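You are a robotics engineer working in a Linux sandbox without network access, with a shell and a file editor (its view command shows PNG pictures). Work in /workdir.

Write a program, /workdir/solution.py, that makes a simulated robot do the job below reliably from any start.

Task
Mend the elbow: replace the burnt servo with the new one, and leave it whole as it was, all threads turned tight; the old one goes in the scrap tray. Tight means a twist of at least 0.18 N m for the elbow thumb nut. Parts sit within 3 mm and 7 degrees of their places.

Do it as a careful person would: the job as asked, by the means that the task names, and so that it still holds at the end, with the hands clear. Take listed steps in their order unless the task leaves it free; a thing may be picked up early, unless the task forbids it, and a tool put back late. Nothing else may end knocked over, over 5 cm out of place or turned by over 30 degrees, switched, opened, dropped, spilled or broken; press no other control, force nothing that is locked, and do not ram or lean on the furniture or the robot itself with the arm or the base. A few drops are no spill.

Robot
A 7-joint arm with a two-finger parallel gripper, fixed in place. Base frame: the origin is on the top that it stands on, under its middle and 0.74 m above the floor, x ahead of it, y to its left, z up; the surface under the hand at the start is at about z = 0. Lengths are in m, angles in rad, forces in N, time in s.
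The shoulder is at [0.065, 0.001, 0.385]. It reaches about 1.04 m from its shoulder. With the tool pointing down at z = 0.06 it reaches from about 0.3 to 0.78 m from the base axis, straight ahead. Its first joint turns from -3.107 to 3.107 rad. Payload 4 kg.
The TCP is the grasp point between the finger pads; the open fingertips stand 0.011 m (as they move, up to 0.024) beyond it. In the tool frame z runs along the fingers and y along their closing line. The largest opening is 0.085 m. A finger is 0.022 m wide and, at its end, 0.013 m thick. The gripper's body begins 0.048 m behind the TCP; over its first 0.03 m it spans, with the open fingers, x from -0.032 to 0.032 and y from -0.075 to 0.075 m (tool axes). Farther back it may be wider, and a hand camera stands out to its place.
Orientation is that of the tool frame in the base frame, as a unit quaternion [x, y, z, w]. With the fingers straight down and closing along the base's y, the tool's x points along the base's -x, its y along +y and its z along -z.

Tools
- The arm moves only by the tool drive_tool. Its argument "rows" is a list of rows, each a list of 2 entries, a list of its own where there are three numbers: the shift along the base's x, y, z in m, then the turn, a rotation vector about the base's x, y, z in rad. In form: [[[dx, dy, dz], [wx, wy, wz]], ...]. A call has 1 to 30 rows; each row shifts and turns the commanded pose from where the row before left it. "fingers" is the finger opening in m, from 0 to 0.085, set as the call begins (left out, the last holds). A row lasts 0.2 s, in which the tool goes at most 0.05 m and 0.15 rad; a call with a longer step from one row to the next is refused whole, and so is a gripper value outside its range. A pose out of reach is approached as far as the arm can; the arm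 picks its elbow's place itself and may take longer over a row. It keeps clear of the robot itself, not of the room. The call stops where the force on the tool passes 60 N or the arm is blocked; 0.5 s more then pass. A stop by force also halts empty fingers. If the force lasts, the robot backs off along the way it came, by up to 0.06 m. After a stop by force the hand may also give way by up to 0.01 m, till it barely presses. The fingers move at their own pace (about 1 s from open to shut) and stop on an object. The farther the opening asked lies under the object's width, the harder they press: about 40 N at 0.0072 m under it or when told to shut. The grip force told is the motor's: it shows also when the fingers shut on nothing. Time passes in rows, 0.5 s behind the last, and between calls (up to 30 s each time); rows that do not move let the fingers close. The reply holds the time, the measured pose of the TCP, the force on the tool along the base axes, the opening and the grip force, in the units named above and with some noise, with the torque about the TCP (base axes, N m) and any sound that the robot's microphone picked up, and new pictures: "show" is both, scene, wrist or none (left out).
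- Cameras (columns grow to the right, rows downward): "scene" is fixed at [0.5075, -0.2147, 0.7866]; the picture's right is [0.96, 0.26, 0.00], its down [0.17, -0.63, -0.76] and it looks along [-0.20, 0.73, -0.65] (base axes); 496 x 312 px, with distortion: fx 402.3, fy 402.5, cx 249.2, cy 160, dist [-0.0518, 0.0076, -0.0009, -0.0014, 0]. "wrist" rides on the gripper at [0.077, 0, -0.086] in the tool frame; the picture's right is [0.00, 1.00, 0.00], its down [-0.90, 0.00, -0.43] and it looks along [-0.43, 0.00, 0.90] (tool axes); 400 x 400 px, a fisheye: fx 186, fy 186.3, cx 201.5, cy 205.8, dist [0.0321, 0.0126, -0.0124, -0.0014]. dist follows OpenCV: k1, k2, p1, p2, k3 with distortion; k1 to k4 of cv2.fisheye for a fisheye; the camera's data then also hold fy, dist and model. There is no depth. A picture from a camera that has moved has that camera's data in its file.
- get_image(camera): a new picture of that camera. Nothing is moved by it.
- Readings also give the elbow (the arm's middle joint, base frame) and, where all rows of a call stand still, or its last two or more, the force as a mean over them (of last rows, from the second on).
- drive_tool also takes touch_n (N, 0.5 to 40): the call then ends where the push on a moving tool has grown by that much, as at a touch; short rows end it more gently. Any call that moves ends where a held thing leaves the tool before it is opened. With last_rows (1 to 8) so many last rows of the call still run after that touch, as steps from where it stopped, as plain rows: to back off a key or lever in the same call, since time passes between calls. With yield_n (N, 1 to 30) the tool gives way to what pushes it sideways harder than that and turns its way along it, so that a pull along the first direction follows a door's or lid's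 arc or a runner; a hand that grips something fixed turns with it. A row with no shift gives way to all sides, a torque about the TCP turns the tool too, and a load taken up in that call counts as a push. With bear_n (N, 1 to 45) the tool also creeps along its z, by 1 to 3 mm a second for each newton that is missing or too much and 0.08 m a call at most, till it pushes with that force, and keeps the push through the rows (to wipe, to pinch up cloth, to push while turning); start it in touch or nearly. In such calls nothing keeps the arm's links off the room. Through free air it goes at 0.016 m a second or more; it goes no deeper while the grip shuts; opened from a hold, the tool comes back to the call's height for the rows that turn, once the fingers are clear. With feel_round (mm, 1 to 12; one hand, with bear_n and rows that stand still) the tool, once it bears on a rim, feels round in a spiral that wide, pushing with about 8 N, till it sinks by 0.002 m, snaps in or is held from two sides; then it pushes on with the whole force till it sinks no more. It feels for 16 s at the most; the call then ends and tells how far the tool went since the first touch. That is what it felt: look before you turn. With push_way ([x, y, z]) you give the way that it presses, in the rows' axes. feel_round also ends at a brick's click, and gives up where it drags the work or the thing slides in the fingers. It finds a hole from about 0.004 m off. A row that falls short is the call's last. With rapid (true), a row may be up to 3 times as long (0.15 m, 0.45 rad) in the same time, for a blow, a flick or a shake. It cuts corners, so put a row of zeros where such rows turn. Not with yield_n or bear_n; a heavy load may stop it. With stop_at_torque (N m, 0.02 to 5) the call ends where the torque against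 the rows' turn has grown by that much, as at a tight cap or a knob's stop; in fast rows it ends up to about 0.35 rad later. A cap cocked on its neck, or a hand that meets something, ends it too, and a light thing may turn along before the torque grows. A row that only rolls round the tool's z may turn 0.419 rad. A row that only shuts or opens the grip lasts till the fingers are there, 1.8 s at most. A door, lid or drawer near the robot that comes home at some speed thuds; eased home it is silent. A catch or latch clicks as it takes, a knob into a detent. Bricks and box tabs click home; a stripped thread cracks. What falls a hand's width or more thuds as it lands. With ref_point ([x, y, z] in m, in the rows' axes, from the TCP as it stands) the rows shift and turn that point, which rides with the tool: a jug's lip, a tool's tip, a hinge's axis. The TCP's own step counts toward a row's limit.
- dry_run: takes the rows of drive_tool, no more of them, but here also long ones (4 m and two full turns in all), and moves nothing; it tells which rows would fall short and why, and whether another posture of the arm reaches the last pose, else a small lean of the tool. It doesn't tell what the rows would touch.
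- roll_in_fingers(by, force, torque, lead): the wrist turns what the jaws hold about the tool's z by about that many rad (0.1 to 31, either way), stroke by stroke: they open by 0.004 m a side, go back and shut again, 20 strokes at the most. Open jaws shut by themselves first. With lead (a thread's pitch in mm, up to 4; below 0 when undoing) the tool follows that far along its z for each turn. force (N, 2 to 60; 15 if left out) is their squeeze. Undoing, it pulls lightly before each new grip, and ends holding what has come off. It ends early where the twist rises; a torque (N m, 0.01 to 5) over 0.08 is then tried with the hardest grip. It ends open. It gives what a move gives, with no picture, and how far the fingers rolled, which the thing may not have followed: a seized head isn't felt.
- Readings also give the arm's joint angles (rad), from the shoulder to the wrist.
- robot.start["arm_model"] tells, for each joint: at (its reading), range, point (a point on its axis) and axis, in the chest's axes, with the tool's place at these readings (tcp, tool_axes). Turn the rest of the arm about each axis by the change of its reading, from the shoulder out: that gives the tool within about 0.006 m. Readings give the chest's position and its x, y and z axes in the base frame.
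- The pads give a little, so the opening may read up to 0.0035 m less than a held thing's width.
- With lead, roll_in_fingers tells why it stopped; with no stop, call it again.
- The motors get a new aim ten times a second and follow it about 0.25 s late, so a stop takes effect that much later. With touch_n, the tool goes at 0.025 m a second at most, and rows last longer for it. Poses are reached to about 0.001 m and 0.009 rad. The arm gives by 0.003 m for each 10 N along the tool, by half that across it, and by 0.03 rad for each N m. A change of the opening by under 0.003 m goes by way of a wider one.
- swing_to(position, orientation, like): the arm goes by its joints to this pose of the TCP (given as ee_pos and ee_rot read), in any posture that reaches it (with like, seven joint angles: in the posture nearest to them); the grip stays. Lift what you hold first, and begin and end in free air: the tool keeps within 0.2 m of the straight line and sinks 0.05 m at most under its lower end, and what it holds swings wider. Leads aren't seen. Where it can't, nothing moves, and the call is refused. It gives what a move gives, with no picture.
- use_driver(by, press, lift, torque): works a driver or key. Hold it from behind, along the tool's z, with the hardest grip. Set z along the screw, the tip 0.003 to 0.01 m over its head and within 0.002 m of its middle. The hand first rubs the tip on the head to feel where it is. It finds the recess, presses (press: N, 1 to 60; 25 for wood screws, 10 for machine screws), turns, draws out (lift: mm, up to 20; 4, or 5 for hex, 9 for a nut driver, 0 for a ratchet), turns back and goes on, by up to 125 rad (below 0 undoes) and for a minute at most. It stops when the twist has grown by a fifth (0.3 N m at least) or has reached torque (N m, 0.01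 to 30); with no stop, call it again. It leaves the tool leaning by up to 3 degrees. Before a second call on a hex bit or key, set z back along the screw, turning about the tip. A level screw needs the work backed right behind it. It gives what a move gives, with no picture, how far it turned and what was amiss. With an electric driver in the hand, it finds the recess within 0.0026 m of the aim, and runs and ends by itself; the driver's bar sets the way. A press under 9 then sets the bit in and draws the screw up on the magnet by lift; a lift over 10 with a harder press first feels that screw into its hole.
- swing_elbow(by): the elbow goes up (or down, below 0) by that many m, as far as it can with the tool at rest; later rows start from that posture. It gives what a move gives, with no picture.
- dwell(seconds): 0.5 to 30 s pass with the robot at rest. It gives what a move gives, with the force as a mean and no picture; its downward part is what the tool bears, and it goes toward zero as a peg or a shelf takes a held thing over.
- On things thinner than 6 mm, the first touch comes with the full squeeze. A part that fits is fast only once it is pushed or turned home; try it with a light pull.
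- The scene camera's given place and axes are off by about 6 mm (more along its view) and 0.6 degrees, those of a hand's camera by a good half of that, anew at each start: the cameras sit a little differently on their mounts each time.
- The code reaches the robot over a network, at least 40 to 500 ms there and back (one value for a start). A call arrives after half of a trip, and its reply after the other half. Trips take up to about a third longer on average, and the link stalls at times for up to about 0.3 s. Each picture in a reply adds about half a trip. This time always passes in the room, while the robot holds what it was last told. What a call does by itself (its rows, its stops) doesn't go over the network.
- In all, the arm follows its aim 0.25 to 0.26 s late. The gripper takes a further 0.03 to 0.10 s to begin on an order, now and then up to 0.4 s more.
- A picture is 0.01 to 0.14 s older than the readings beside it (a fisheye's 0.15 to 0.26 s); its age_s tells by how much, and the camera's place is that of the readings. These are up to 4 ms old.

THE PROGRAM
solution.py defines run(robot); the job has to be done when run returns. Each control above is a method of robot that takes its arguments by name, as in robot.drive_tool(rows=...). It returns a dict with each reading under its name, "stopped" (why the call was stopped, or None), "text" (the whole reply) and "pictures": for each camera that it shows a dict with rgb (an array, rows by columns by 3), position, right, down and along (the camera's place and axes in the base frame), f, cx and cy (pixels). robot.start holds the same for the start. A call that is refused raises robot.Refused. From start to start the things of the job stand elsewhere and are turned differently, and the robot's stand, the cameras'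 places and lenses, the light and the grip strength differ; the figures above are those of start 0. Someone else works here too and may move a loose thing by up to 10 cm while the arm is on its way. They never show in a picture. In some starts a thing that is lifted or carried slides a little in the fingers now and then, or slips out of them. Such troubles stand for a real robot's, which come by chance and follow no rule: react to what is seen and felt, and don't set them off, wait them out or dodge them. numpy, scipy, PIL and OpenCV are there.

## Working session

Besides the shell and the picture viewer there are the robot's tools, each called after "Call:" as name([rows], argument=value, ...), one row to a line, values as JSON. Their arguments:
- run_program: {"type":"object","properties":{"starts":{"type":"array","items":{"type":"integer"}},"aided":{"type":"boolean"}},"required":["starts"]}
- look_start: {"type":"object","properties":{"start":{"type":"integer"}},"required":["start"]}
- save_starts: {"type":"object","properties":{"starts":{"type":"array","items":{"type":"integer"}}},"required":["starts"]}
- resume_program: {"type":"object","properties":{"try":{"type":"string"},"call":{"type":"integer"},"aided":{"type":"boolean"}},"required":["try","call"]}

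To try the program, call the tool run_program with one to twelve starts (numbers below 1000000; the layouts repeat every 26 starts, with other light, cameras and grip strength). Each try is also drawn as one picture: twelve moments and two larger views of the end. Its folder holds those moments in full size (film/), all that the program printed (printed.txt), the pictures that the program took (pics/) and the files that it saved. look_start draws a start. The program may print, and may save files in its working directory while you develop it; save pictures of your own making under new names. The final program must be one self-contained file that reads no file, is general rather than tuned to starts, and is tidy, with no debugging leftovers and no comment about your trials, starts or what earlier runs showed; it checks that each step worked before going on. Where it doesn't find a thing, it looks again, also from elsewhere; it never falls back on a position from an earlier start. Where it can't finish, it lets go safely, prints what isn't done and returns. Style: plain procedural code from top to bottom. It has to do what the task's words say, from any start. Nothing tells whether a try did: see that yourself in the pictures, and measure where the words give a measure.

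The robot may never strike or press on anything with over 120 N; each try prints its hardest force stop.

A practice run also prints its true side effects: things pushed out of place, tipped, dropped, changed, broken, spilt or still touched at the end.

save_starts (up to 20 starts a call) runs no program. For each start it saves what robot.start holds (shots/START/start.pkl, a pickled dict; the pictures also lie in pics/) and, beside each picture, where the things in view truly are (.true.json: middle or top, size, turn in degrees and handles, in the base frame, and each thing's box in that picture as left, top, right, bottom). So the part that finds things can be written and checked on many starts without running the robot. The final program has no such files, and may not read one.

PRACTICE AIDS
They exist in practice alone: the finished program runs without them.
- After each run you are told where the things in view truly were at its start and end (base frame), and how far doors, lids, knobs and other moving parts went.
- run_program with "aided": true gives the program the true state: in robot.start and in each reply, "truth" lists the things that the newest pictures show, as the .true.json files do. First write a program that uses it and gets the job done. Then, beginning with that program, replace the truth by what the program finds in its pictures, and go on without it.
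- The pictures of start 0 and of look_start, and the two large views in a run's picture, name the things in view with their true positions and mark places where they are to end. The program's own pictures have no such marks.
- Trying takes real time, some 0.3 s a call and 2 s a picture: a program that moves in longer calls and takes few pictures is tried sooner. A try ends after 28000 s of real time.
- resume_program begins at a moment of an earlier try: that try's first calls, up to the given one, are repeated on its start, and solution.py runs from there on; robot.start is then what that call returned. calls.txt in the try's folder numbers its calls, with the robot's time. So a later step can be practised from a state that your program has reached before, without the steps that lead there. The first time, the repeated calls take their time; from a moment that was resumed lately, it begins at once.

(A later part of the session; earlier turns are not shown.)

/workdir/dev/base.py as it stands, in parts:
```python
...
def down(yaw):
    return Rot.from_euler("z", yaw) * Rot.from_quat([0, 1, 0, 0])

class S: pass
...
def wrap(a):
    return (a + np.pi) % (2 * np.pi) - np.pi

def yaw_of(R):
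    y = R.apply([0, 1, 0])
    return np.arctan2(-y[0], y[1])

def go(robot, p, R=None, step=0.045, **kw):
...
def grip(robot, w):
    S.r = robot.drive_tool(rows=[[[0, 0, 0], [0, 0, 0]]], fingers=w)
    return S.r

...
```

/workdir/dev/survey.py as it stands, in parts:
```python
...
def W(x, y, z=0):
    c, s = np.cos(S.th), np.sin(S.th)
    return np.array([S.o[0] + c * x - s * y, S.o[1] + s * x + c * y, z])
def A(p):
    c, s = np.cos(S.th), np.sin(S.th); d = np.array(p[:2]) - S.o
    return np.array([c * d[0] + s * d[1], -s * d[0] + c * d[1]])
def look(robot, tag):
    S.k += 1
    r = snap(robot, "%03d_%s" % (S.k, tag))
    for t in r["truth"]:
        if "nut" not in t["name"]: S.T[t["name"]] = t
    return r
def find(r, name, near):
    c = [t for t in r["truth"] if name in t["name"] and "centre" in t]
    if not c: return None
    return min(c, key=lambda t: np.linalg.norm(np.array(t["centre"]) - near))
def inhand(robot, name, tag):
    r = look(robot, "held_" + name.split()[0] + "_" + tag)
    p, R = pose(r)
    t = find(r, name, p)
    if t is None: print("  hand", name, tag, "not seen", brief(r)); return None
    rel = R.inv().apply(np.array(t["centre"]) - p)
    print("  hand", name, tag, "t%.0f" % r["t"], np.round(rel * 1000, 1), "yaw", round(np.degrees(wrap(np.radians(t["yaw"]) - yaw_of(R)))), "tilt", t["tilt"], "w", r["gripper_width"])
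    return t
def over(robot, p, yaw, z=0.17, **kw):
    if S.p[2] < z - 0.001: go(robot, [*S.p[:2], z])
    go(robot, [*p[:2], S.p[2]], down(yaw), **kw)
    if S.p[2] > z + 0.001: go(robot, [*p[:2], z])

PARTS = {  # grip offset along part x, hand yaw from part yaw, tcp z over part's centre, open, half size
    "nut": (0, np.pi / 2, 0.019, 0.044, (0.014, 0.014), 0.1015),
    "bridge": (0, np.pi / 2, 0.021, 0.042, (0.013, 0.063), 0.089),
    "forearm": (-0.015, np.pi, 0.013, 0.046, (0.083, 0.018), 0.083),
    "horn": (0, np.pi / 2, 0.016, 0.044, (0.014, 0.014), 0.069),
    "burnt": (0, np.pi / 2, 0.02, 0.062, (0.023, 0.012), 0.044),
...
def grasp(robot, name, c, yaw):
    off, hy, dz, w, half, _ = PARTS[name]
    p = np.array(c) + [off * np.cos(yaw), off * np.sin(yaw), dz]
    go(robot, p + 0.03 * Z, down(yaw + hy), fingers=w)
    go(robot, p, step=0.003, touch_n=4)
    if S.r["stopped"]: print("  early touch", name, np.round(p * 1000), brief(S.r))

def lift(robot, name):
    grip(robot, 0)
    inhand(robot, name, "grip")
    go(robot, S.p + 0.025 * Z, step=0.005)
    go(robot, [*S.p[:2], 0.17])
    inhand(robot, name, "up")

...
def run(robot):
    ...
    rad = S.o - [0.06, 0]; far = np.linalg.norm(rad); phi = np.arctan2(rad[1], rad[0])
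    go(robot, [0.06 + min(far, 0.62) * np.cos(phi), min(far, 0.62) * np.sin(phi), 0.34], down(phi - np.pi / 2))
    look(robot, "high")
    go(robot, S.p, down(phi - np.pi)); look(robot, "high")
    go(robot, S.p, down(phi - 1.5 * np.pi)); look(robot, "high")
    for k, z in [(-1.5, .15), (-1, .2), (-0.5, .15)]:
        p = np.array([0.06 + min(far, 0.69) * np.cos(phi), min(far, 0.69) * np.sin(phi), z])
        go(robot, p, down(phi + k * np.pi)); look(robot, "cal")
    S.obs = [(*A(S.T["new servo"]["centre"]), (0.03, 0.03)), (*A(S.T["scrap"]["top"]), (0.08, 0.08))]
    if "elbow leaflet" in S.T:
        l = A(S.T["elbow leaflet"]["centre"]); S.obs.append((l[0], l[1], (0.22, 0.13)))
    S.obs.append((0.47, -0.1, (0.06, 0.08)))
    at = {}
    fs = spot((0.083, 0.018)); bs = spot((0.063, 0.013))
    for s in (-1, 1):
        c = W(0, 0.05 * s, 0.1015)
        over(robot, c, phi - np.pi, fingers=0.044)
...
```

Call:
run_program(starts=[0,2,5,14,15,17], aided=true)

```text
start 0: the program ran to its end; ended at 607 s after 138 calls; force stops 0; side effects: none; picture: runs/012_start0/film.png
truly, at the start (base frame, m): new servo middle [0.124, 0.261, 0.022], turned -131.0 degrees; forearm link middle [0.34, 0.416, 0.083], turned 45.0 degrees; bearing bridge middle [0.294, 0.371, 0.089], turned 45.0 degrees; elbow thumb nut middle [0.33, 0.335, 0.102], turned 45.0 degrees; elbow thumb nut middle [0.259, 0.406, 0.102], turned 45.0 degrees; burnt servo middle [0.286, 0.363, 0.044], turned 45.0 degrees; scrap top [0.461, 0.684, 0.004], turned 80.0 degrees; elbow leaflet middle [0.045, 0.446, 0.133], turned 58.0 degrees
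truly, at the end (base frame, m): new servo middle [0.124, 0.261, 0.022], turned -131.0 degrees; servo horn middle [0.273, 0.617, 0.01], turned 46.0 degrees; forearm link middle [0.38, 0.287, 0.012], turned 45.0 degrees; bearing bridge middle [0.514, 0.42, 0.005], turned 135.0 degrees; elbow thumb nut middle [0.441, 0.507, 0.008], turned 120.0 degrees; elbow thumb nut middle [0.321, 0.571, 0.008], turned 120.0 degrees; burnt servo middle [0.467, 0.697, 0.026], turned 150.0 degrees; scrap top [0.461, 0.684, 0.004], turned 80.0 degrees; elbow leaflet middle [0.045, 0.446, 0.133], turned 58.0 degrees; scrap tray middle [0.461, 0.684, 0.018], turned 80.0 degrees
-0.4 -0.4 19.1] yaw -15 tilt 0 w 0.0264
  hand nut up t234 [-0.3 -0.3 19.6] yaw -15 tilt 0 w 0.0264
  hand nut low t245 [-0.3  0.3 11. ] yaw -15 tilt 0 w 0.0264
put nut [442. 505.  26.] ([0.441, 0.507, 0.008], 120.0, 0)
undo t336 p[258.8 405.6 122.7] e[-0.1 -0.2 97.4] F[-0.1, 0.1, 0.3] T[0.02, 0.03, 0.02] w40.5 g0  mean force: [-0.1, 0.07, -0.1] | fingers rolled: -16.406 | strokes: 6 [0.3812, 0.1686, 0.6031]
undo t406 p[259.  405.2 125.2] e[ 0.2  0.3 96.9] F[0.0, -0.3, -0.5] T[-0.01, 0.0, 0.0] w40.5 g0  mean force: [0.15, 0.08, 0.15] | fingers rolled: -12.566 | strokes: 5 [0.3826, 0.1661, 0.5996]
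undo t458 p[259.2 406.3 132.1] e[-0.3  0.7 97.2] F[0.2, 1.0, -0.7] T[0.01, -0.01, -0.04] w26.9 g40 it has come off its thread and is still held fingers rolled: -9.425 | strokes: 4 [0.3768, 0.167, 0.6075]
  hand nut grip t460 [-0.   0.2 18.9] yaw -15 tilt 0 w 0.0269
  hand nut up t463 [ 0.8 -0.3 19.1] yaw -15 tilt 0 w 0.0269
  hand nut low t474 [ 1.   0.3 19.2] yaw -15 tilt 1 w 0.0269
put nut [322. 569.  26.] ([0.321, 0.571, 0.008], 120.0, 0)
  hand bridge grip t490 [ 0.5 -0.1 20.8] yaw -90 tilt 2 w 0.0257
  hand bridge up t494 [ 0.4  0.1 20.5] yaw -90 tilt 2 w 0.0257
  hand bridge low t499 [ 0.5 -0.1 20. ] yaw -90 tilt 2 w 0.0257
put bridge [513. 420.  26.] ([0.514, 0.42, 0.005], 135.0, 0)
  hand forearm grip t514 [16.6  0.1 11.7] yaw 180 tilt 3 w 0.0263
  hand forearm up t517 [17.3  0.1 16.3] yaw 180 tilt 3 w 0.0259
  hand forearm low t521 [16.7  0.1 16.2] yaw 180 tilt 3 w 0.0259
put forearm [368. 276.  25.] ([0.38, 0.287, 0.012], 45.0, 0)
  hand horn grip t536 [ 0.9  0.2 15.7] yaw -89 tilt 0 w 0.0279
  hand horn up t540 [ 1.2 -0.2 16. ] yaw -89 tilt 0 w 0.0279
  hand horn low t544 [ 1.1  0.1 15.6] yaw -89 tilt 0 w 0.0279
put horn [273. 618.  26.] ([0.273, 0.617, 0.01], 46.0, 0)
  hand burnt grip t560 [-0.   0.2 19.9] yaw -90 tilt 0 w 0.0446
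  hand burnt up t563 [-0.3  0.4 19.1] yaw -90 tilt 0 w 0.0446
  hand burnt low t571 [-0.5 -0.5 19.7] yaw -90 tilt 18 w 0.0446
tray lean 0.30428327944067163 [([0.467, 0.697, 0.026], 150.0, 0)]
FELL SHORT [124. 261.  42.] t594 p[121.3 260.6  80.1] e[  0.   -0.1 -40.7] F[-0.3, -0.4, 0.5] T[0.0, 0.0, 0.01] w62.0 g0  out of reach, approached as far as the arm can: row 4 (row 4: the arm would meet the robot's body; short by 0.003 m and 0.0 rad)
  hand new grip t596 [-1.7  2.  58.1] yaw -90 tilt 0 w 0.0002
  hand new up t600 [  0.7   2.4 147.1] yaw -90 tilt 0 w 0.0002
  hand new above t607 [-41.6 186.8  75.9] yaw 94 tilt 0 w 0.0002

start 2: the program crashed; ended at 542 s after 97 calls; force stops 0; side effects: el horn is still touched; picture: runs/012_start2/film.png
truly, at the start (base frame, m): new servo middle [0.138, -0.249, 0.022], turned -154.0 degrees; servo horn middle [0.42, -0.246, 0.069], turned 0.0 degrees; forearm link middle [0.485, -0.246, 0.083], turned 0.0 degrees; bearing bridge middle [0.42, -0.246, 0.089], turned 0.0 degrees; elbow thumb nut middle [0.42, -0.296, 0.102], turned 0.0 degrees; elbow thumb nut middle [0.42, -0.196, 0.102], turned 0.0 degrees; burnt servo middle [0.409, -0.246, 0.044], turned 0.0 degrees; scrap top [0.697, -0.243, 0.004], turned 26.0 degrees; elbow leaflet middle [0.428, 0.036, 0.133], turned -9.0 degrees; orange filament spool middle [0.88, 0.124, 0.033], turned 17.0 degrees
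truly, at the end (base frame, m): new servo middle [0.138, -0.249, 0.022], turned -154.0 degrees; servo horn middle [0.419, -0.245, 0.153], turned 0.0 degrees; forearm link middle [0.422, -0.365, 0.012], turned 0.0 degrees; bearing bridge middle [0.23, -0.367, 0.005], turned 90.0 degrees; elbow thumb nut middle [0.561, -0.364, 0.008], turned 129.0 degrees; elbow thumb nut middle [0.71, -0.104, 0.008], turned 130.0 degrees; burnt servo middle [0.409, -0.246, 0.044], turned 0.0 degrees; scrap top [0.697, -0.243, 0.004], turned 26.0 degrees; elbow leaflet middle [0.428, 0.036, 0.133], turned -9.0 degrees; scrap tray middle [0.697, -0.243, 0.018], turned 26.0 degrees
135.6] e[  0.5  -0.3 -14.1] F[0.3, 0.6, -0.3] T[0.02, 0.03, -0.01] w27.0 g41 it has come off its thread and is still held fingers rolled: -9.425 | strokes: 4 [0.175, -0.312, 0.6454]
  hand nut grip t232 [-0.5  0.4 22.6] yaw 39 tilt 0 w 0.027
  hand nut up t236 [-0.6  0.3 21.9] yaw 39 tilt 0 w 0.027
  hand nut low t246 [-0.1  0.6 22.1] yaw 39 tilt 0 w 0.027
put nut [ 560. -366.   26.] ([0.561, -0.364, 0.008], 129.0, 0)
undo t334 p[ 420.6 -195.6  122.6] e[-0.3 -0.6  5.4] F[0.6, -0.7, -0.5] T[-0.01, -0.01, 0.01] w41.3 g0  mean force: [0.19, 0.05, -0.26] | fingers rolled: -16.406 | strokes: 6 [0.2094, -0.29, 0.6526]
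undo t405 p[ 420.3 -195.8  124.8] e[ 0.2 -0.7  5.8] F[-0.7, -0.2, 0.1] T[0.0, -0.03, -0.01] w41.3 g0  mean force: [-0.1, 0.05, 0.06] | fingers rolled: -12.566 | strokes: 5 [0.2081, -0.2928, 0.6522]
undo t457 p[ 419.6 -195.8  132.7] e[ 0.7 -0.5  5.8] F[0.3, -0.8, -0.5] T[-0.01, -0.01, 0.0] w26.9 g40 it has come off its thread and is still held fingers rolled: -9.425 | strokes: 4 [0.2025, -0.2903, 0.6547]
  hand nut grip t458 [-0.3 -0.5 19.6] yaw 39 tilt 1 w 0.0269
  hand nut up t462 [-0.1  0.1 18.8] yaw 39 tilt 1 w 0.0269
  hand nut low t472 [-0.3  0.4 18.5] yaw 40 tilt 1 w 0.0269
put nut [ 710. -106.   26.] ([0.71, -0.104, 0.008], 130.0, 0)
  hand bridge grip t489 [-0.7 -0.2 21. ] yaw -90 tilt 0 w 0.0259
  hand bridge up t493 [-0.9 -0.6 20.4] yaw -90 tilt 0 w 0.0259
  hand bridge low t498 [-0.3  0.2 20.5] yaw -90 tilt 0 w 0.0259
put bridge [ 230. -366.   26.] ([0.23, -0.367, 0.005], 90.0, 0)
  hand forearm grip t515 [17.4  0.4 13.3] yaw -180 tilt 0 w 0.0264
  hand forearm up t518 [17.3  0.  12.7] yaw 180 tilt 0 w 0.0264
  hand forearm low t522 [16.5  0.4 13. ] yaw 180 tilt 0 w 0.0264
put forearm [ 405. -366.   25.] ([0.422, -0.365, 0.012], 0.0, 0)
  hand horn grip t538 [-0.1  0.  17. ] yaw -90 tilt 0 w 0.028
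  hand horn up t542 [-0.4 -0.1 17.1] yaw -90 tilt 0 w 0.028
Traceback (most recent call last):
  File "solution.py", line 245, in run
    at[name] = park(robot, name, spot((0.014, 0.014)) if p is None else p, S.th + dyaw)
                                 ~~~~^^^^^^^^^^^^^^^^
  File "solution.py", line 121, in spot
    S.obs.append((best[1], best[2], half))
                  ~~~~^^^
TypeError: 'NoneType' object is not subscriptable

start 5: the program ran to its end; ended at 1122 s after 252 calls; force stops 0; side effects: none; picture: runs/012_start5/film.png
truly, at the start (base frame, m): new servo middle [0.035, -0.314, 0.022], turned -17.0 degrees; forearm link middle [0.204, -0.552, 0.083], turned -45.0 degrees; bearing bridge middle [0.158, -0.506, 0.089], turned -45.0 degrees; elbow thumb nut middle [0.123, -0.542, 0.102], turned -45.0 degrees; elbow thumb nut middle [0.194, -0.471, 0.102], turned -45.0 degrees; burnt servo middle [0.151, -0.499, 0.044], turned -45.0 degrees; scrap top [0.456, -0.726, 0.004], turned -32.0 degrees; elbow leaflet middle [0.329, -0.295, 0.133], turned -26.0 degrees
truly, at the end (base frame, m): new servo middle [0.15, -0.498, 0.044], turned -45.0 degrees; servo horn middle [0.158, -0.506, 0.069], turned -45.0 degrees; forearm link middle [0.204, -0.552, 0.083], turned -45.0 degrees; bearing bridge middle [0.158, -0.506, 0.089], turned -45.0 degrees; elbow thumb nut middle [0.123, -0.542, 0.102], turned 6.0 degrees; elbow thumb nut middle [0.194, -0.471, 0.102], turned 66.0 degrees; burnt servo middle [0.466, -0.746, 0.026], turned 27.0 degrees; scrap top [0.456, -0.726, 0.004], turned -32.0 degrees; elbow leaflet middle [0.329, -0.295, 0.133], turned -26.0 degrees; scrap tray middle [0.456, -0.726, 0.018], turned -32.0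 degrees
1 -0.1 22.6] yaw -90 tilt 0 w 0.026
  hand bridge above t690 [-0.3 -0.  23.1] yaw -90 tilt 0 w 0.026
seat bridge 0.0 t697 p[ 157.6 -506.1  112.1] e[-0.3 -0.  45.3] F[1.3, -0.3, 0.4] T[0.01, -0.04, -0.08] w26.0 g42 stopped in row 27: the force on the tool changed by as much 
  hand bridge in t698 [-0.3 -0.1 23.1] yaw -90 tilt 0 w 0.026
done bridge (array([0., 0., 0.]), 0.0, 0)
  hand nut grip t712 [-0.3 -0.4 18.5] yaw 44 tilt 0 w 0.0264
  hand nut up t716 [ 0.1 -0.1 19. ] yaw 44 tilt 0 w 0.0264
  hand nut above t719 [ 0.2 -0.1 18.3] yaw 44 tilt 0 w 0.0264
seat nut 2.2 t722 p[ 122.5 -541.6  127.8] e[-0.1  0.1 44.9] F[0.1, -0.1, 0.0] T[-0.02, 0.01, 0.0] w26.4 g41 stopped in row 10: the force on the tool changed by as much 
  hand nut in t723 [-0.8  0.1 19. ] yaw 44 tilt 0 w 0.0264
do t785 p[ 123.1 -541.4  124.9] e[   0.6    0.7 -105.1] F[0.6, -0.4, -0.3] T[0.02, -0.01, 0.02] w40.8 g0  mean force: [0.01, -0.04, -0.18] | fingers rolled: 15.184 | strokes: 6 [0.2688, -0.3069, 0.579]
do t857 p[ 123.  -541.7  123.8] e[   0.4    0.4 -105.4] F[0.0, -0.6, 0.5] T[-0.01, -0.01, 0.01] w40.8 g0  mean force: [-0.04, 0.01, 0.07] | fingers rolled: 15.708 | strokes: 6 [0.2688, -0.3062, 0.5814]
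do t909 p[ 123.  -541.3  122.4] e[-0.3 -0.8 21.4] F[-1.2, -0.4, -0.4] T[0.01, 0.0, 0.04] w40.8 g0 the twist at the wrist rose to the torque asked for mean force: [-0.1, 0.14, -0.14] | fingers rolled: 7.854 | strokes: 5 [0.1848, -0.3114, 0.6366]
  hand nut grip t921 [-0.3  0.5 19.3] yaw 45 tilt 1 w 0.0266
  hand nut up t924 [-0.7  0.  19.5] yaw 45 tilt 1 w 0.0266
  hand nut above t930 [-0.3  0.5 19.7] yaw 45 tilt 1 w 0.0266
seat nut 0.5 t934 p[ 193.5 -471.3  127.5] e[-0.1  0.  45.1] F[0.6, 0.5, 0.9] T[0.09, 0.07, -0.05] w26.6 g42 stopped in row 13: the force on the tool changed by as much 
  hand nut in t934 [-0.6 -0.1 19.5] yaw 45 tilt 0 w 0.0266
do t997 p[ 193.7 -471.3  124.3] e[  -0.3   -0.  -104.7] F[0.1, -0.1, 0.2] T[0.02, -0.01, 0.02] w40.8 g0  mean force: [-0.13, -0.02, 0.07] | fingers rolled: 15.184 | strokes: 6 [0.3285, -0.2408, 0.5986]
do t1069 p[ 193.8 -470.8  122.6] e[   0.4    0.5 -105.3] F[0.5, -0.3, 0.3] T[-0.03, -0.03, -0.02] w40.8 g0  mean force: [-0.05, 0.05, -0.09] | fingers rolled: 15.708 | strokes: 6 [0.3288, -0.2437, 0.5978]
do t1120 p[ 193.7 -471.   122.4] e[-0.3 -0.7 80.7] F[0.5, 0.7, 0.4] T[0.02, 0.01, -0.05] w40.8 g0 the twist at the wrist rose to the torque asked for mean force: [0.17, -0.19, 0.02] | fingers rolled: 6.946 | strokes: 5 [0.1902, -0.2751, 0.6708]

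start 14: the program crashed; ended at 493 s after 45 calls; force stops 0; side effects: el nut1 is still touched; picture: runs/012_start14/film.png
truly, at the start (base frame, m): new servo middle [0.735, 0.12, 0.022], turned -76.0 degrees; forearm link middle [0.715, -0.004, 0.083], turned 180.0 degrees; bearing bridge middle [0.78, -0.004, 0.089], turned 180.0 degrees; elbow thumb nut middle [0.78, 0.046, 0.102], turned 180.0 degrees; elbow thumb nut middle [0.78, -0.054, 0.102], turned 180.0 degrees; burnt servo middle [0.791, -0.004, 0.044], turned 180.0 degrees; scrap top [0.464, -0.112, 0.004], turned 172.0 degrees; orange filament spool middle [0.32, -0.374, 0.033], turned -163.0 degrees; scrap tray middle [0.464, -0.112, 0.018], turned 172.0 degrees; elbow leaflet middle [0.806, -0.299, 0.133], turned 167.0 degrees
truly, at the end (base frame, m): new servo middle [0.735, 0.12, 0.022], turned -76.0 degrees; forearm link middle [0.715, -0.004, 0.083], turned 180.0 degrees; bearing bridge middle [0.78, -0.004, 0.089], turned 180.0 degrees; elbow thumb nut middle [0.44, 0.097, 0.008], turned -91.0 degrees; elbow thumb nut middle [0.78, -0.054, 0.149], turned -31.0 degrees; burnt servo middle [0.791, -0.004, 0.044], turned 180.0 degrees; scrap top [0.464, -0.112, 0.004], turned 172.0 degrees; elbow leaflet middle [0.806, -0.299, 0.133], turned 167.0 degrees; scrap tray middle [0.464, -0.112, 0.018], turned 172.0 degrees
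undo t110 p[780.   45.9 124.3] e[ -0.7  -0.4 -20.5] F[0.0, -0.1, 0.2] T[0.01, 0.01, 0.01] w41.3 g0  mean force: [0.06, 0.14, 0.09] | fingers rolled: -15.359 | strokes: 6 [0.4705, 0.0039, 0.4761]
undo t182 p[780.   45.7 126. ] e[  0.3  -0.3 -19.7] F[0.1, -0.1, 0.4] T[0.03, -0.02, -0.01] w41.3 g0  mean force: [-0.02, -0.15, -0.18] | fingers rolled: -12.566 | strokes: 5 [0.47, 0.0006, 0.4843]
undo t250 p[780.   45.9 134.4] e[  0.2   0.  -19.7] F[0.8, -0.3, 0.7] T[0.01, 0.01, -0.02] w27.1 g36 it has come off its thread and is still held fingers rolled: -12.566 | strokes: 5 [0.4709, 0.0042, 0.4797]
  hand nut grip t251 [ 0.   0.  21.1] yaw -1 tilt 1 w 0.0271
  hand nut up t254 [-0.4 -0.4 20.7] yaw -1 tilt 1 w 0.0271
  hand nut low t259 [-0.   0.4 20.8] yaw -1 tilt 1 w 0.0271
put nut [440.  96.  26.] ([0.44, 0.097, 0.008], -91.0, 0)
undo t349 p[780.4 -54.5 124.7] e[  0.3  -0.  -30.9] F[0.4, 0.0, -0.3] T[-0.01, -0.01, -0.02] w41.5 g0  mean force: [0.07, 0.05, -0.11] | fingers rolled: -15.184 | strokes: 6 [0.4678, -0.0487, 0.4776]
undo t420 p[780.3 -54.4 127.4] e[ -0.    0.6 -30.5] F[0.0, 0.4, 0.3] T[-0.02, 0.02, 0.0] w41.5 g0  mean force: [-0.22, 0.03, -0.12] | fingers rolled: -12.566 | strokes: 5 [0.4686, -0.0503, 0.4633]
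undo t488 p[780.  -54.  134.2] e[ -0.7   0.5 -30.7] F[-1.0, 0.4, -0.2] T[0.01, -0.03, -0.01] w27.8 g37 it has come off its thread and is still held fingers rolled: -12.566 | strokes: 5 [0.4729, -0.0432, 0.4673]
  hand nut grip t490 [-0.3  0.2 22.1] yaw 0 tilt 1 w 0.0278
  hand nut up t493 [-0.1  0.  21.8] yaw 0 tilt 1 w 0.0278
Traceback (most recent call last):
  File "solution.py", line 225, in run
    at[s] = park(robot, "nut", spot((0.014, 0.014)), S.th)
                               ~~~~^^^^^^^^^^^^^^^^
  File "solution.py", line 121, in spot
    S.obs.append((best[1], best[2], half))
                  ~~~~^^^
TypeError: 'NoneType' object is not subscriptable

start 15: the program ran to its end; ended at 762 s after 208 calls; force stops 0; side effects: none; picture: runs/012_start15/film.png
truly, at the start (base frame, m): new servo middle [0.035, -0.258, 0.022], turned -22.0 degrees; forearm link middle [0.485, -0.246, 0.083], turned 0.0 degrees; bearing bridge middle [0.42, -0.246, 0.089], turned 0.0 degrees; elbow thumb nut middle [0.42, -0.296, 0.102], turned 0.0 degrees; elbow thumb nut middle [0.42, -0.196, 0.102], turned 0.0 degrees; burnt servo middle [0.409, -0.246, 0.044], turned 0.0 degrees; scrap top [0.785, -0.149, 0.004], turned 16.0 degrees
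truly, at the end (base frame, m): new servo middle [0.409, -0.246, 0.044], turned 0.0 degrees; forearm link middle [0.486, -0.247, 0.083], turned 0.0 degrees; bearing bridge middle [0.42, -0.127, 0.005], turned 90.0 degrees; elbow thumb nut middle [0.279, -0.368, 0.008], turned 131.0 degrees; elbow thumb nut middle [0.561, -0.368, 0.008], turned 130.0 degrees; burnt servo middle [0.787, -0.15, 0.026], turned 78.0 degrees; scrap top [0.785, -0.149, 0.004], turned 16.0 degrees; elbow leaflet middle [0.397, 0.064, 0.133], turned -1.0 degrees; scrap tray middle [0.785, -0.149, 0.018], turned 16.0 degrees
-90 tilt 0 w 0.0448
  hand burnt up t597 [-0.9 -0.3 19.3] yaw -90 tilt 0 w 0.0448
  hand burnt low t605 [-0.8 -0.2 19.2] yaw -90 tilt 7 w 0.0448
tray lean 0.12988972426434756 [([0.787, -0.15, 0.026], 78.0, 0)]
MOVED new [ 0.035 -0.258  0.022] [0.035, -0.258, 0.022] [-0.033, -0.294, 0.022] -25.0 0
  hand new grip t639 [ 0.6  0.2 19.5] yaw -90 tilt 0 w 0.0453
  hand new up t644 [ 0.7  0.4 19.1] yaw -90 tilt 0 w 0.0453
  hand new above t651 [ 1.   0.1 19. ] yaw -90 tilt 0 w 0.0453
seat new 0.5 t658 p[ 409.4 -244.8   63.5] e[-0.2  0.  90. ] F[0.1, -0.1, 0.9] T[0.01, -0.01, 0.03] w45.3 g33 stopped in row 24: the force on the tool changed by as much 
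  hand new in t659 [ 1.2  0.5 19.5] yaw -90 tilt 0 w 0.0453
done new (array([0., 0., 0.]), 0.0, 0)
  hand horn grip t677 [ 0.7  0.6 15.5] yaw -90 tilt 0 w 0.0282
  hand horn up t684 [ 0.2  0.4 15.6] yaw -90 tilt 0 w 0.0282
  hand horn above t688 [ 0.1  0.1 15.9] yaw -90 tilt 0 w 0.0282
seat horn -0.1 t694 p[ 419.7 -245.5   84.8] e[-0.2  0.  90. ] F[0.5, 0.2, -0.1] T[0.02, 0.0, 0.02] w28.2 g34 stopped in row 15: the force on the tool changed by as much 
  hand horn in t694 [ 0.4 -0.2 15.8] yaw -90 tilt 0 w 0.0282
done horn (array([0., 0., 0.]), 0.0, 0)
  hand forearm grip t714 [15.3  0.2 12.7] yaw -180 tilt 0 w 0.026
  hand forearm up t718 [15.   0.  12.7] yaw 180 tilt 0 w 0.026
  hand forearm above t723 [15.6  0.6 13.2] yaw -180 tilt 0 w 0.026
seat forearm 7.4 t727 p[ 469.  -244.5  103.6] e[  0.2  -0.1 179.9] F[-0.1, 0.2, 1.4] T[-0.01, 0.09, -0.02] w26.0 g34 stopped in row 9: the force on the tool changed by as much a
FEEL forearm -0.3 t732 p[ 470.1 -246.4   95.9] e[   0.     0.5 -180. ] F[0.4, 0.4, 0.7] T[-0.03, -0.01, -0.02] w26.0 g34 stopped in row 3: it sank and bears again, or is held from t mean force: [-0.84, 0.59, 6.22] | the tool went since the first touch: [0.0007, -0.0018, -0.0076]
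  hand forearm in t735 [15.8  0.6 13. ] yaw -180 tilt 0 w 0.026
done forearm (array([ 1., -1.,  0.]), 0.0, 0)
FELL SHORT [ 420. -127.   56.] t747 p[ 420.8 -124.5   70. ] e[  3.7   1.2 179.1] F[-5.4, 8.8, 28.1] T[-2.24, -0.22, -0.57] w54.7 g12  
  early touch bridge [ 420. -127.   26.] t748 p[ 420.7 -124.3   68.5] e[  4.5   1.4 179. ] F[0.3, -0.1, 0.4] T[0.01, 0.0, 0.02] w45.1 g0 stopped in row 2: the force on the tool changed by as much a
  hand bridge grip t751 [-1.7 -1.2 64.3] yaw -89 tilt 0 w 0.0
  hand bridge up t756 [ -3.8  -6.6 164.9] yaw -89 tilt 0 w 0.0
  hand bridge above t761 [-119.2    1.8  141.1] yaw 0 tilt 0 w 0.0

start 17: the program crashed; ended at 23 s after 13 calls; force stops 0; side effects: none; picture: runs/012_start17/film.png
truly, at the start (base frame, m): new servo middle [0.394, -0.147, 0.022], turned 91.0 degrees; servo horn middle [0.542, 0.123, 0.069], turned 45.0 degrees; forearm link middle [0.588, 0.169, 0.083], turned 45.0 degrees; bearing bridge middle [0.542, 0.123, 0.089], turned 45.0 degrees; elbow thumb nut middle [0.577, 0.088, 0.102], turned 45.0 degrees; elbow thumb nut middle [0.506, 0.158, 0.102], turned 45.0 degrees; burnt servo middle [0.534, 0.115, 0.044], turned 45.0 degrees; scrap top [0.716, 0.467, 0.004], turned 18.0 degrees; elbow leaflet middle [0.335, 0.277, 0.133], turned 34.0 degrees; scrap tray middle [0.716, 0.467, 0.018], turned 18.0 degrees
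truly, at the end (base frame, m): new servo middle [0.394, -0.147, 0.022], turned 91.0 degrees; servo horn middle [0.542, 0.123, 0.069], turned 45.0 degrees; forearm link middle [0.588, 0.169, 0.083], turned 45.0 degrees; bearing bridge middle [0.542, 0.123, 0.089], turned 45.0 degrees; elbow thumb nut middle [0.577, 0.088, 0.102], turned 45.0 degrees; elbow thumb nut middle [0.506, 0.158, 0.102], turned 45.0 degrees; burnt servo middle [0.534, 0.115, 0.044], turned 45.0 degrees; elbow leaflet middle [0.335, 0.277, 0.133], turned 34.0 degrees; scrap tray middle [0.716, 0.467, 0.018], turned 18.0 degrees
Traceback (most recent call last):
  File "solution.py", line 215, in run
    fs = spot((0.083, 0.018)); bs = spot((0.063, 0.013))
                                    ~~~~^^^^^^^^^^^^^^^^
  File "solution.py", line 121, in spot
    S.obs.append((best[1], best[2], half))
                  ~~~~^^^
TypeError: 'NoneType' object is not subscriptable
```

```bash
cd /workdir; python3 - <<'EOF'
s=open('dev/survey.py').read()
s=s[:s.index("    S.obs = [(*A(")]
s+='''    t = S.T["new servo"]; c = np.array(t["centre"]); yaw = np.radians(t["yaw"])
    for rep in range(2):
        for i in range(3):
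            d = c[:2] - [0.06, 0]; ph = np.arctan2(d[1], d[0])
            ok = []
            over(robot, c, ph - np.pi, fingers=0.07)
            look(robot, "far_new")
            for hy in (np.pi / 2, -np.pi / 2, 0, np.pi):
                R = down(yaw + hy)
                q = S.r["joint angles"][6]; dy = wrap(q + yaw + hy - yaw_of(S.R)) - q
                r = robot.dry_run(rows=[[[0, 0, 0], [0, 0, dy]], [[0, 0, 0.042 - S.p[2]], [0, 0, 0]]])
                print("dry", round(np.degrees(hy)), {k: v for k, v in r.items() if k != "text"} if rep == i == 0 and hy == 0 else "", r["text"].replace("\\n", " | ")[:200])
                if "short" not in r["text"] or "none" in r["text"]: ok.append(hy)
            cam = lambda hy: c[:2] - 0.077 * np.array([np.cos(yaw + hy), np.sin(yaw + hy)])
            ok.sort(key=lambda hy: (abs(abs(hy) - np.pi / 2) > 0.1) + 0.1 * np.linalg.norm(A(cam(hy)) - [A(c)[0], -1]))
            if not ok: return
            hy = ok[0]
            PARTS["new"] = (0, hy, 0.02, 0.062 if abs(abs(hy) - np.pi / 2) < 0.1 else 0.04, (0.023, 0.012), 0.044)
            go(robot, S.p, down(yaw + hy))
            go(robot, c + 0.075 * Z, touch_n=5)
            t = find(look(robot, "near_new"), "new", c)
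            dd = np.linalg.norm(np.array(t["centre"]) - c)
            if dd > 0.004: print("MOVED", c, t["centre"], t["yaw"], np.degrees(yaw))
            c = np.array(t["centre"]); yaw = np.radians(t["yaw"])
            if dd < 0.01: break
        grasp(robot, "new", c, yaw)
        lift(robot, "new")
        over(robot, W(-0.011, 0) if far < 0.7 else W(0.03, 0), S.th + hy)
        inhand(robot, "new", "above")
        over(robot, c, yaw + hy)
        go(robot, c + 0.04 * Z, touch_n=3)
        inhand(robot, "new", "low")
        go(robot, c + 0.008 * Z, step=0.002, touch_n=3)
        grip(robot, PARTS["new"][3])
        go(robot, S.p + 0.06 * Z)
        t = find(look(robot, "put_new"), "new", c)
        print("end", t)
        if t is None or t["tilt"] > 10 or t["centre"][2] > 0.03: return
        c = np.array(t["centre"]); yaw = np.radians(t["yaw"])
'''
pre='''
import builtins
_log = open("log.txt", "w")
def print(*a): builtins.print(*a, file=_log, flush=True)
'''
open('solution.py','w').write(open('dev/base.py').read()+pre+s)
EOF
```

```text
(no output)
```

Call:
run_program(starts=[26,8,11,18,21,24,13,16], aided=true)

```text
start 26: the program ran to its end; ended at 120 s after 65 calls; force stops 0; side effects: none; picture: runs/013_start26/film.png
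truly, at the start (base frame, m): new servo middle [0.124, 0.261, 0.022], turned -131.0 degrees; forearm link middle [0.34, 0.416, 0.083], turned 45.0 degrees; bearing bridge middle [0.294, 0.371, 0.089], turned 45.0 degrees; elbow thumb nut middle [0.33, 0.335, 0.102], turned 45.0 degrees; elbow thumb nut middle [0.259, 0.406, 0.102], turned 45.0 degrees; burnt servo middle [0.286, 0.363, 0.044], turned 45.0 degrees; scrap top [0.461, 0.684, 0.004], turned 80.0 degrees; elbow leaflet middle [0.045, 0.446, 0.133], turned 58.0 degrees
truly, at the end (base frame, m): new servo middle [0.124, 0.262, 0.022], turned -131.0 degrees; forearm link middle [0.34, 0.416, 0.083], turned 45.0 degrees; bearing bridge middle [0.294, 0.371, 0.089], turned 45.0 degrees; elbow thumb nut middle [0.33, 0.335, 0.102], turned 45.0 degrees; elbow thumb nut middle [0.259, 0.406, 0.102], turned 45.0 degrees; burnt servo middle [0.286, 0.363, 0.044], turned 45.0 degrees; scrap top [0.461, 0.684, 0.004], turned 80.0 degrees; elbow leaflet middle [0.045, 0.446, 0.133], turned 58.0 degrees

start 8: the program ran to its end; ended at 115 s after 65 calls; force stops 0; side effects: none; picture: runs/013_start8/film.png
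truly, at the start (base frame, m): new servo middle [0.014, -0.288, 0.022], turned 33.0 degrees; forearm link middle [0.346, -0.411, 0.083], turned -45.0 degrees; bearing bridge middle [0.3, -0.365, 0.089], turned -45.0 degrees; elbow thumb nut middle [0.264, -0.4, 0.102], turned -45.0 degrees; elbow thumb nut middle [0.335, -0.33, 0.102], turned -45.0 degrees; burnt servo middle [0.292, -0.357, 0.044], turned -45.0 degrees; scrap top [0.532, -0.577, 0.004], turned -31.0 degrees; elbow leaflet middle [0.422, -0.14, 0.133], turned -64.0 degrees
truly, at the end (base frame, m): new servo middle [0.013, -0.287, 0.022], turned 33.0 degrees; bearing bridge middle [0.3, -0.365, 0.089], turned -45.0 degrees; elbow thumb nut middle [0.335, -0.33, 0.102], turned -45.0 degrees; burnt servo middle [0.292, -0.357, 0.044], turned -45.0 degrees; elbow leaflet middle [0.422, -0.14, 0.133], turned -64.0 degrees

start 11: the program ran to its end; ended at 100 s after 65 calls; force stops 0; side effects: none; picture: runs/013_start11/film.png
truly, at the start (base frame, m): new servo middle [0.13, 0.351, 0.022], turned -60.0 degrees; forearm link middle [0.34, 0.416, 0.083], turned 45.0 degrees; bearing bridge middle [0.294, 0.371, 0.089], turned 45.0 degrees; elbow thumb nut middle [0.33, 0.335, 0.102], turned 45.0 degrees; elbow thumb nut middle [0.259, 0.406, 0.102], turned 45.0 degrees; burnt servo middle [0.286, 0.363, 0.044], turned 45.0 degrees; scrap top [0.536, 0.666, 0.004], turned 51.0 degrees; elbow leaflet middle [0.018, 0.455, 0.133], turned 48.0 degrees
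truly, at the end (base frame, m): new servo middle [0.13, 0.351, 0.022], turned -60.0 degrees; servo horn middle [0.294, 0.371, 0.069], turned 45.0 degrees; forearm link middle [0.34, 0.416, 0.083], turned 45.0 degrees; bearing bridge middle [0.294, 0.371, 0.089], turned 45.0 degrees; elbow thumb nut middle [0.33, 0.335, 0.102], turned 45.0 degrees; elbow thumb nut middle [0.259, 0.406, 0.102], turned 45.0 degrees; burnt servo middle [0.286, 0.363, 0.044], turned 45.0 degrees; scrap top [0.536, 0.666, 0.004], turned 51.0 degrees; elbow leaflet middle [0.018, 0.455, 0.133], turned 48.0 degrees

start 18: the program ran to its end; ended at 122 s after 75 calls; force stops 0; side effects: none; picture: runs/013_start18/film.png
truly, at the start (base frame, m): new servo middle [0.595, 0.016, 0.022], turned -37.0 degrees; servo horn middle [0.78, -0.004, 0.069], turned 180.0 degrees; forearm link middle [0.715, -0.004, 0.083], turned 180.0 degrees; bearing bridge middle [0.78, -0.004, 0.089], turned 180.0 degrees; elbow thumb nut middle [0.78, 0.046, 0.102], turned 180.0 degrees; elbow thumb nut middle [0.78, -0.054, 0.102], turned 180.0 degrees; burnt servo middle [0.791, -0.004, 0.044], turned 180.0 degrees; scrap top [0.456, -0.081, 0.004], turned -158.0 degrees; output flange middle [0.34, 0.066, 0.029], turned -167.0 degrees
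truly, at the end (base frame, m): new servo middle [0.581, 0.091, 0.022], turned -39.0 degrees; servo horn middle [0.78, -0.004, 0.069], turned 180.0 degrees; forearm link middle [0.715, -0.004, 0.083], turned 180.0 degrees; bearing bridge middle [0.78, -0.004, 0.089], turned 180.0 degrees; elbow thumb nut middle [0.78, 0.046, 0.102], turned 180.0 degrees; elbow thumb nut middle [0.78, -0.054, 0.102], turned 180.0 degrees; burnt servo middle [0.791, -0.004, 0.044], turned 180.0 degrees; scrap top [0.456, -0.081, 0.004], turned -158.0 degrees; scrap tray middle [0.456, -0.081, 0.018], turned -158.0 degrees; output flange middle [0.34, 0.066, 0.029], turned -167.0 degrees; elbow leaflet middle [0.689, -0.339, 0.133], turned 168.0 degrees

start 21: the program ran to its end; ended at 122 s after 65 calls; force stops 0; side effects: none; picture: runs/013_start21/film.png
truly, at the start (base frame, m): new servo middle [0.03, 0.319, 0.022], turned -142.0 degrees; servo horn middle [0.294, 0.371, 0.069], turned 45.0 degrees; forearm link middle [0.34, 0.416, 0.083], turned 45.0 degrees; bearing bridge middle [0.294, 0.371, 0.089], turned 45.0 degrees; elbow thumb nut middle [0.33, 0.335, 0.102], turned 45.0 degrees; elbow thumb nut middle [0.259, 0.406, 0.102], turned 45.0 degrees; burnt servo middle [0.286, 0.363, 0.044], turned 45.0 degrees; scrap top [0.46, 0.611, 0.004], turned 62.0 degrees; elbow leaflet middle [0.062, 0.564, 0.133], turned 52.0 degrees
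truly, at the end (base frame, m): new servo middle [0.033, 0.318, 0.022], turned -142.0 degrees; servo horn middle [0.294, 0.371, 0.069], turned 45.0 degrees; forearm link middle [0.34, 0.416, 0.083], turned 45.0 degrees; bearing bridge middle [0.294, 0.371, 0.089], turned 45.0 degrees; elbow thumb nut middle [0.33, 0.335, 0.102], turned 45.0 degrees; elbow thumb nut middle [0.259, 0.406, 0.102], turned 45.0 degrees; burnt servo middle [0.286, 0.363, 0.044], turned 45.0 degrees; scrap top [0.46, 0.611, 0.004], turned 62.0 degrees; elbow leaflet middle [0.062, 0.564, 0.133], turned 52.0 degrees

start 24: the program ran to its end; ended at 120 s after 67 calls; force stops 0; side effects: none; picture: runs/013_start24/film.png
truly, at the start (base frame, m): new servo middle [0.187, -0.194, 0.022], turned -16.0 degrees; servo horn middle [0.054, -0.47, 0.069], turned -90.0 degrees; forearm link middle [0.054, -0.535, 0.083], turned -90.0 degrees; bearing bridge middle [0.054, -0.47, 0.089], turned -90.0 degrees; elbow thumb nut middle [0.004, -0.47, 0.102], turned -90.0 degrees; elbow thumb nut middle [0.104, -0.47, 0.102], turned -90.0 degrees; burnt servo middle [0.054, -0.459, 0.044], turned -90.0 degrees; scrap top [0.134, -0.693, 0.004], turned -90.0 degrees; elbow leaflet middle [0.332, -0.56, 0.133], turned -82.0 degrees
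truly, at the end (base frame, m): new servo middle [0.187, -0.193, 0.022], turned -16.0 degrees; forearm link middle [0.054, -0.535, 0.083], turned -90.0 degrees; bearing bridge middle [0.054, -0.47, 0.089], turned -90.0 degrees; elbow thumb nut middle [0.004, -0.47, 0.102], turned -90.0 degrees; elbow thumb nut middle [0.104, -0.47, 0.102], turned -90.0 degrees; burnt servo middle [0.054, -0.459, 0.044], turned -90.0 degrees; scrap top [0.134, -0.693, 0.004], turned -90.0 degrees; elbow leaflet middle [0.332, -0.56, 0.133], turned -82.0 degrees

start 13: the program ran to its end; ended at 112 s after 65 calls; force stops 0; side effects: none; picture: runs/013_start13/film.png
truly, at the start (base frame, m): new servo middle [0.026, 0.32, 0.022], turned 135.0 degrees; forearm link middle [0.34, 0.416, 0.083], turned 45.0 degrees; bearing bridge middle [0.294, 0.371, 0.089], turned 45.0 degrees; elbow thumb nut middle [0.33, 0.335, 0.102], turned 45.0 degrees; elbow thumb nut middle [0.259, 0.406, 0.102], turned 45.0 degrees; burnt servo middle [0.286, 0.363, 0.044], turned 45.0 degrees; scrap top [0.317, 0.639, 0.004], turned 15.0 degrees; elbow leaflet middle [0.06, 0.671, 0.133], turned 47.0 degrees; scrap tray middle [0.317, 0.639, 0.018], turned 15.0 degrees
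truly, at the end (base frame, m): new servo middle [0.026, 0.321, 0.022], turned 135.0 degrees; forearm link middle [0.34, 0.416, 0.083], turned 45.0 degrees; bearing bridge middle [0.294, 0.371, 0.089], turned 45.0 degrees; elbow thumb nut middle [0.33, 0.335, 0.102], turned 45.0 degrees; elbow thumb nut middle [0.259, 0.406, 0.102], turned 45.0 degrees; burnt servo middle [0.286, 0.363, 0.044], turned 45.0 degrees; scrap top [0.317, 0.639, 0.004], turned 15.0 degrees; elbow leaflet middle [0.06, 0.671, 0.133], turned 47.0 degrees; scrap tray middle [0.317, 0.639, 0.018], turned 15.0 degrees

start 16: the program ran to its end; ended at 118 s after 75 calls; force stops 0; side effects: none; picture: runs/013_start16/film.png
truly, at the start (base frame, m): new servo middle [0.244, 0.388, 0.022], turned -54.0 degrees; forearm link middle [0.411, 0.346, 0.083], turned 45.0 degrees; bearing bridge middle [0.365, 0.3, 0.089], turned 45.0 degrees; elbow thumb nut middle [0.4, 0.264, 0.102], turned 45.0 degrees; elbow thumb nut middle [0.33, 0.335, 0.102], turned 45.0 degrees; burnt servo middle [0.357, 0.292, 0.044], turned 45.0 degrees; scrap top [0.538, 0.549, 0.004], turned 53.0 degrees; elbow leaflet middle [0.096, 0.533, 0.133], turned 53.0 degrees
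truly, at the end (base frame, m): new servo middle [0.299, 0.452, 0.022], turned -55.0 degrees; servo horn middle [0.365, 0.3, 0.069], turned 45.0 degrees; forearm link middle [0.411, 0.346, 0.083], turned 45.0 degrees; bearing bridge middle [0.365, 0.3, 0.089], turned 45.0 degrees; elbow thumb nut middle [0.4, 0.264, 0.102], turned 45.0 degrees; elbow thumb nut middle [0.33, 0.335, 0.102], turned 45.0 degrees; burnt servo middle [0.357, 0.292, 0.044], turned 45.0 degrees; scrap top [0.538, 0.549, 0.004], turned 53.0 degrees; elbow leaflet middle [0.096, 0.533, 0.133], turned 53.0 degrees; scrap tray middle [0.538, 0.549, 0.018], turned 53.0 degrees; output flange middle [0.725, 0.561, 0.029], turned 58.0 degrees
```

```bash
cd /workdir; grep dry runs/013_start26/log.txt | head -4 | cut -c1-400; for s in 26 8 11 18 21 24 13 16; do echo == $s; grep -v "^dry" runs/013_start$s/log.txt | cut -c1-250 | sed 's/hand new//; s/.name.*centre//; s/.size.*yaw/yaw/; s/.foot.*//'; done
```

```text
dry 90  would fall short: row 2 (row 2: the arm would meet the robot's body; short by 0.039 m and 0.0 rad; no clear posture reaches the last pose from here; it does with the tool turned by [-0.401, 0.349, 0.0
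dry -90  would fall short: row 2 (row 2: the arm would meet the robot's body; short by 0.05 m and 0.0 rad; no clear posture reaches the last pose from here; it does with the tool turned by [-0.524, -0.035, 0.0
dry 0 {'stopped': None, 'every row is in reach': '', 'truth': [{'name': 'new servo', 'centre': [0.124, 0.261, 0.022], 'size': [0.045, 0.024, 0.044], 'yaw': -131.0, 'tilt': 0, 'foot_top_z': [0.0, 0.044]}, {'name': 'servo horn', 'centre': [0.294, 0.371, 0.069], 'size': [0.028, 0.028, 0.02], 'yaw': 45.0, 'tilt': 0, 'foot_top_z': [0.059, 0.079]}, {'name': 'forearm link', 'centre': [0.34, 0.416, 0.083]
dry 180  every row is in reach
== 26
   grip t42 [-0.2  0.  21. ] yaw 180 tilt 0 w 0.0244
   up t46 [-1.2  0.2 20.6] yaw 180 tilt 0 w 0.0244
   above t52 [-0.5 -0.  21.4] yaw -180 tilt 0 w 0.0244
   low t63 [-1.  -0.2 21.5] yaw -180 tilt 0 w 0.0244
end {': [0.125, 0.261, 0.022], yaw': -131.0, 'tilt': 0, 
   grip t92 [-0.7 -0.5 20.8] yaw 180 tilt 0 w 0.0244
   up t96 [-1.   0.4 20.4] yaw 180 tilt 0 w 0.0244
   above t102 [-1.1 -0.1 20.9] yaw 180 tilt 0 w 0.0244
   low t113 [-1.1  0.5 20.5] yaw -180 tilt 0 w 0.0244
end {': [0.124, 0.262, 0.022], yaw': -131.0, 'tilt': 0, 
== 8
   grip t48 [-1.7  0.1 21.8] yaw -90 tilt 0 w 0.0447
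   up t53 [-1.9  0.4 21.9] yaw -90 tilt 0 w 0.0447
   above t57 [-2.1 -0.6 22. ] yaw -90 tilt 0 w 0.0447
   low t66 [-2.  -0.3 21.5] yaw -90 tilt 0 w 0.0447
end {': [0.013, -0.288, 0.022], yaw': 33.0, 'tilt': 0, 
   grip t91 [-0.2  0.3 20.2] yaw -90 tilt 0 w 0.0449
   up t95 [-0.1  0.3 19.8] yaw -90 tilt 0 w 0.0449
   above t99 [-0.2 -0.2 20.8] yaw -90 tilt 0 w 0.0449
   low t108 [-0.1 -0.  19.9] yaw -90 tilt 0 w 0.0449
end {': [0.013, -0.287, 0.022], yaw': 33.0, 'tilt': 0, 
== 11
   grip t38 [-0.4 -0.1 19.4] yaw 90 tilt 0 w 0.0448
   up t42 [ 0.5 -0.2 19.6] yaw 90 tilt 0 w 0.0448
   above t46 [-0.1  0.4 19.9] yaw 90 tilt 0 w 0.0448
   low t55 [ 0.4 -0.1 19.5] yaw 90 tilt 0 w 0.0448
end {': [0.13, 0.351, 0.022], yaw': -60.0, 'tilt': 0, 
   grip t77 [ 0.3 -0.3 20.8] yaw 90 tilt 0 w 0.0449
   up t81 [ 0.3 -0.7 20.7] yaw 90 tilt 0 w 0.0449
   above t85 [ 0.3 -0.6 20.8] yaw 90 tilt 0 w 0.0449
   low t94 [ 0.2  0.1 20.9] yaw 90 tilt 0 w 0.0449
end {': [0.13, 0.351, 0.022], yaw': -60.0, 'tilt': 0, 
== 18
MOVED [0.595 0.016 0.022] [0.58, 0.091, 0.022] -39.0 -37.0
   grip t53 [ 0.2 -0.  19.2] yaw 90 tilt 0 w 0.0448
   up t57 [-0.2  0.  21.9] yaw 90 tilt 0 w 0.0448
   above t62 [ 0.5  0.5 22.3] yaw 90 tilt 0 w 0.0448
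   low t73 [ 0.   0.  21.9] yaw 90 tilt 0 w 0.0448
end {': [0.58, 0.091, 0.022], yaw': -39.0, 'tilt': 0, 
   grip t96 [ 0.7  0.2 19.9] yaw 90 tilt 0 w 0.0448
   up t100 [ 0.6  0.4 19.8] yaw 90 tilt 0 w 0.0448
   above t106 [ 0.7 -0.1 19.7] yaw 90 tilt 0 w 0.0448
   low t116 [ 1.6  0.2 19.7] yaw 90 tilt 0 w 0.0448
end {': [0.581, 0.091, 0.022], yaw': -39.0, 'tilt': 0, 
== 21
   grip t43 [ 0.9 -0.4 20.8] yaw 90 tilt 0 w 0.0447
   up t48 [ 0.9 -0.5 20. ] yaw 90 tilt 0 w 0.0447
   above t54 [ 1.   0.  20.4] yaw 90 tilt 0 w 0.0447
   low t65 [ 0.2 -0.1 21.1] yaw 90 tilt 0 w 0.0447
end {': [0.033, 0.317, 0.022], yaw': -142.0, 'tilt': 0, 
   grip t96 [ 0.8 -0.2 19.9] yaw 90 tilt 0 w 0.0451
   up t99 [ 1.2  0.1 20.3] yaw 90 tilt 0 w 0.0451
   above t105 [ 0.6  0.1 20. ] yaw 90 tilt 0 w 0.0451
   low t116 [ 0.9  0.2 19.6] yaw 90 tilt 0 w 0.0451
end {': [0.033, 0.318, 0.022], yaw': -142.0, 'tilt': 0, 
== 24
   grip t46 [-0.5  0.3 20. ] yaw -90 tilt 0 w 0.0449
   up t50 [-1.   0.  20.3] yaw -90 tilt 0 w 0.0449
FELL SHORT [  54. -459.  170.] t58 p[  67.2 -436.7  170.1] e[ -0.1   0.1 -26.6] F[0.4, 0.3, -0.7] T[0.0, 0.01, -0.02] w44.9 g42  out of reach, approached as far as the arm can: row 4 (row 4: joint 7 at its end (1 is at the shoulder); short by 0.008 m
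   above t59 [-0.9  0.1 20.2] yaw -90 tilt 0 w 0.0449
   low t73 [-1.2 -0.  19.5] yaw -90 tilt 0 w 0.0449
end {': [0.187, -0.193, 0.022], yaw': -16.0, 'tilt': 0, 
   grip t98 [-0.2  0.1 19.9] yaw 90 tilt 0 w 0.0448
   up t102 [-0.5 -0.7 19.8] yaw 90 tilt 0 w 0.0448
   above t106 [-0.5  0.1 19.6] yaw 90 tilt 0 w 0.0448
   low t114 [-0.9  0.  19.9] yaw 90 tilt 0 w 0.0448
end {': [0.187, -0.193, 0.022], yaw': -16.0, 'tilt': 0, 
== 13
   grip t44 [-0.   0.3 20.1] yaw -90 tilt 0 w 0.0451
   up t48 [-0.6  0.3 19.7] yaw -90 tilt 0 w 0.0451
   above t52 [-0.2  0.6 20.2] yaw -90 tilt 0 w 0.0451
   low t62 [-0.3  0.1 20.4] yaw -90 tilt 0 w 0.0451
end {': [0.026, 0.321, 0.022], yaw': 135.0, 'tilt': 0, 
   grip t87 [ 0.2 -0.2 19.8] yaw -90 tilt 0 w 0.0449
   up t92 [-0.9  0.1 19.6] yaw -90 tilt 0 w 0.0449
   above t96 [-0.6  0.3 19.5] yaw -90 tilt 0 w 0.0449
   low t105 [-0.9  0.1 20.1] yaw -90 tilt 0 w 0.0449
end {': [0.026, 0.321, 0.022], yaw': 135.0, 'tilt': 0, 
== 16
   grip t42 [-0.7 -0.  20.5] yaw 90 tilt 0 w 0.0447
   up t46 [-0.6  0.5 20.9] yaw 90 tilt 0 w 0.0447
   above t51 [-0.5 -0.1 20.4] yaw 90 tilt 0 w 0.0447
   low t60 [-0.4 -0.2 20.7] yaw 90 tilt 0 w 0.0447
end {': [0.244, 0.388, 0.022], yaw': -54.0, 'tilt': 0, 
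MOVED [0.244 0.388 0.022] [0.3, 0.451, 0.022] -55.0 -54.0
   grip t94 [-0.  -0.4 19.5] yaw 90 tilt 0 w 0.0446
   up t98 [-0.8 -0.2 19.4] yaw 90 tilt 0 w 0.0446
   above t102 [-0.9 -0.  19.8] yaw 90 tilt 0 w 0.0446
   low t112 [-0.6  0.4 19.7] yaw 90 tilt 0 w 0.0446
end {': [0.299, 0.452, 0.022], yaw': -55.0, 'tilt': 0, 
```

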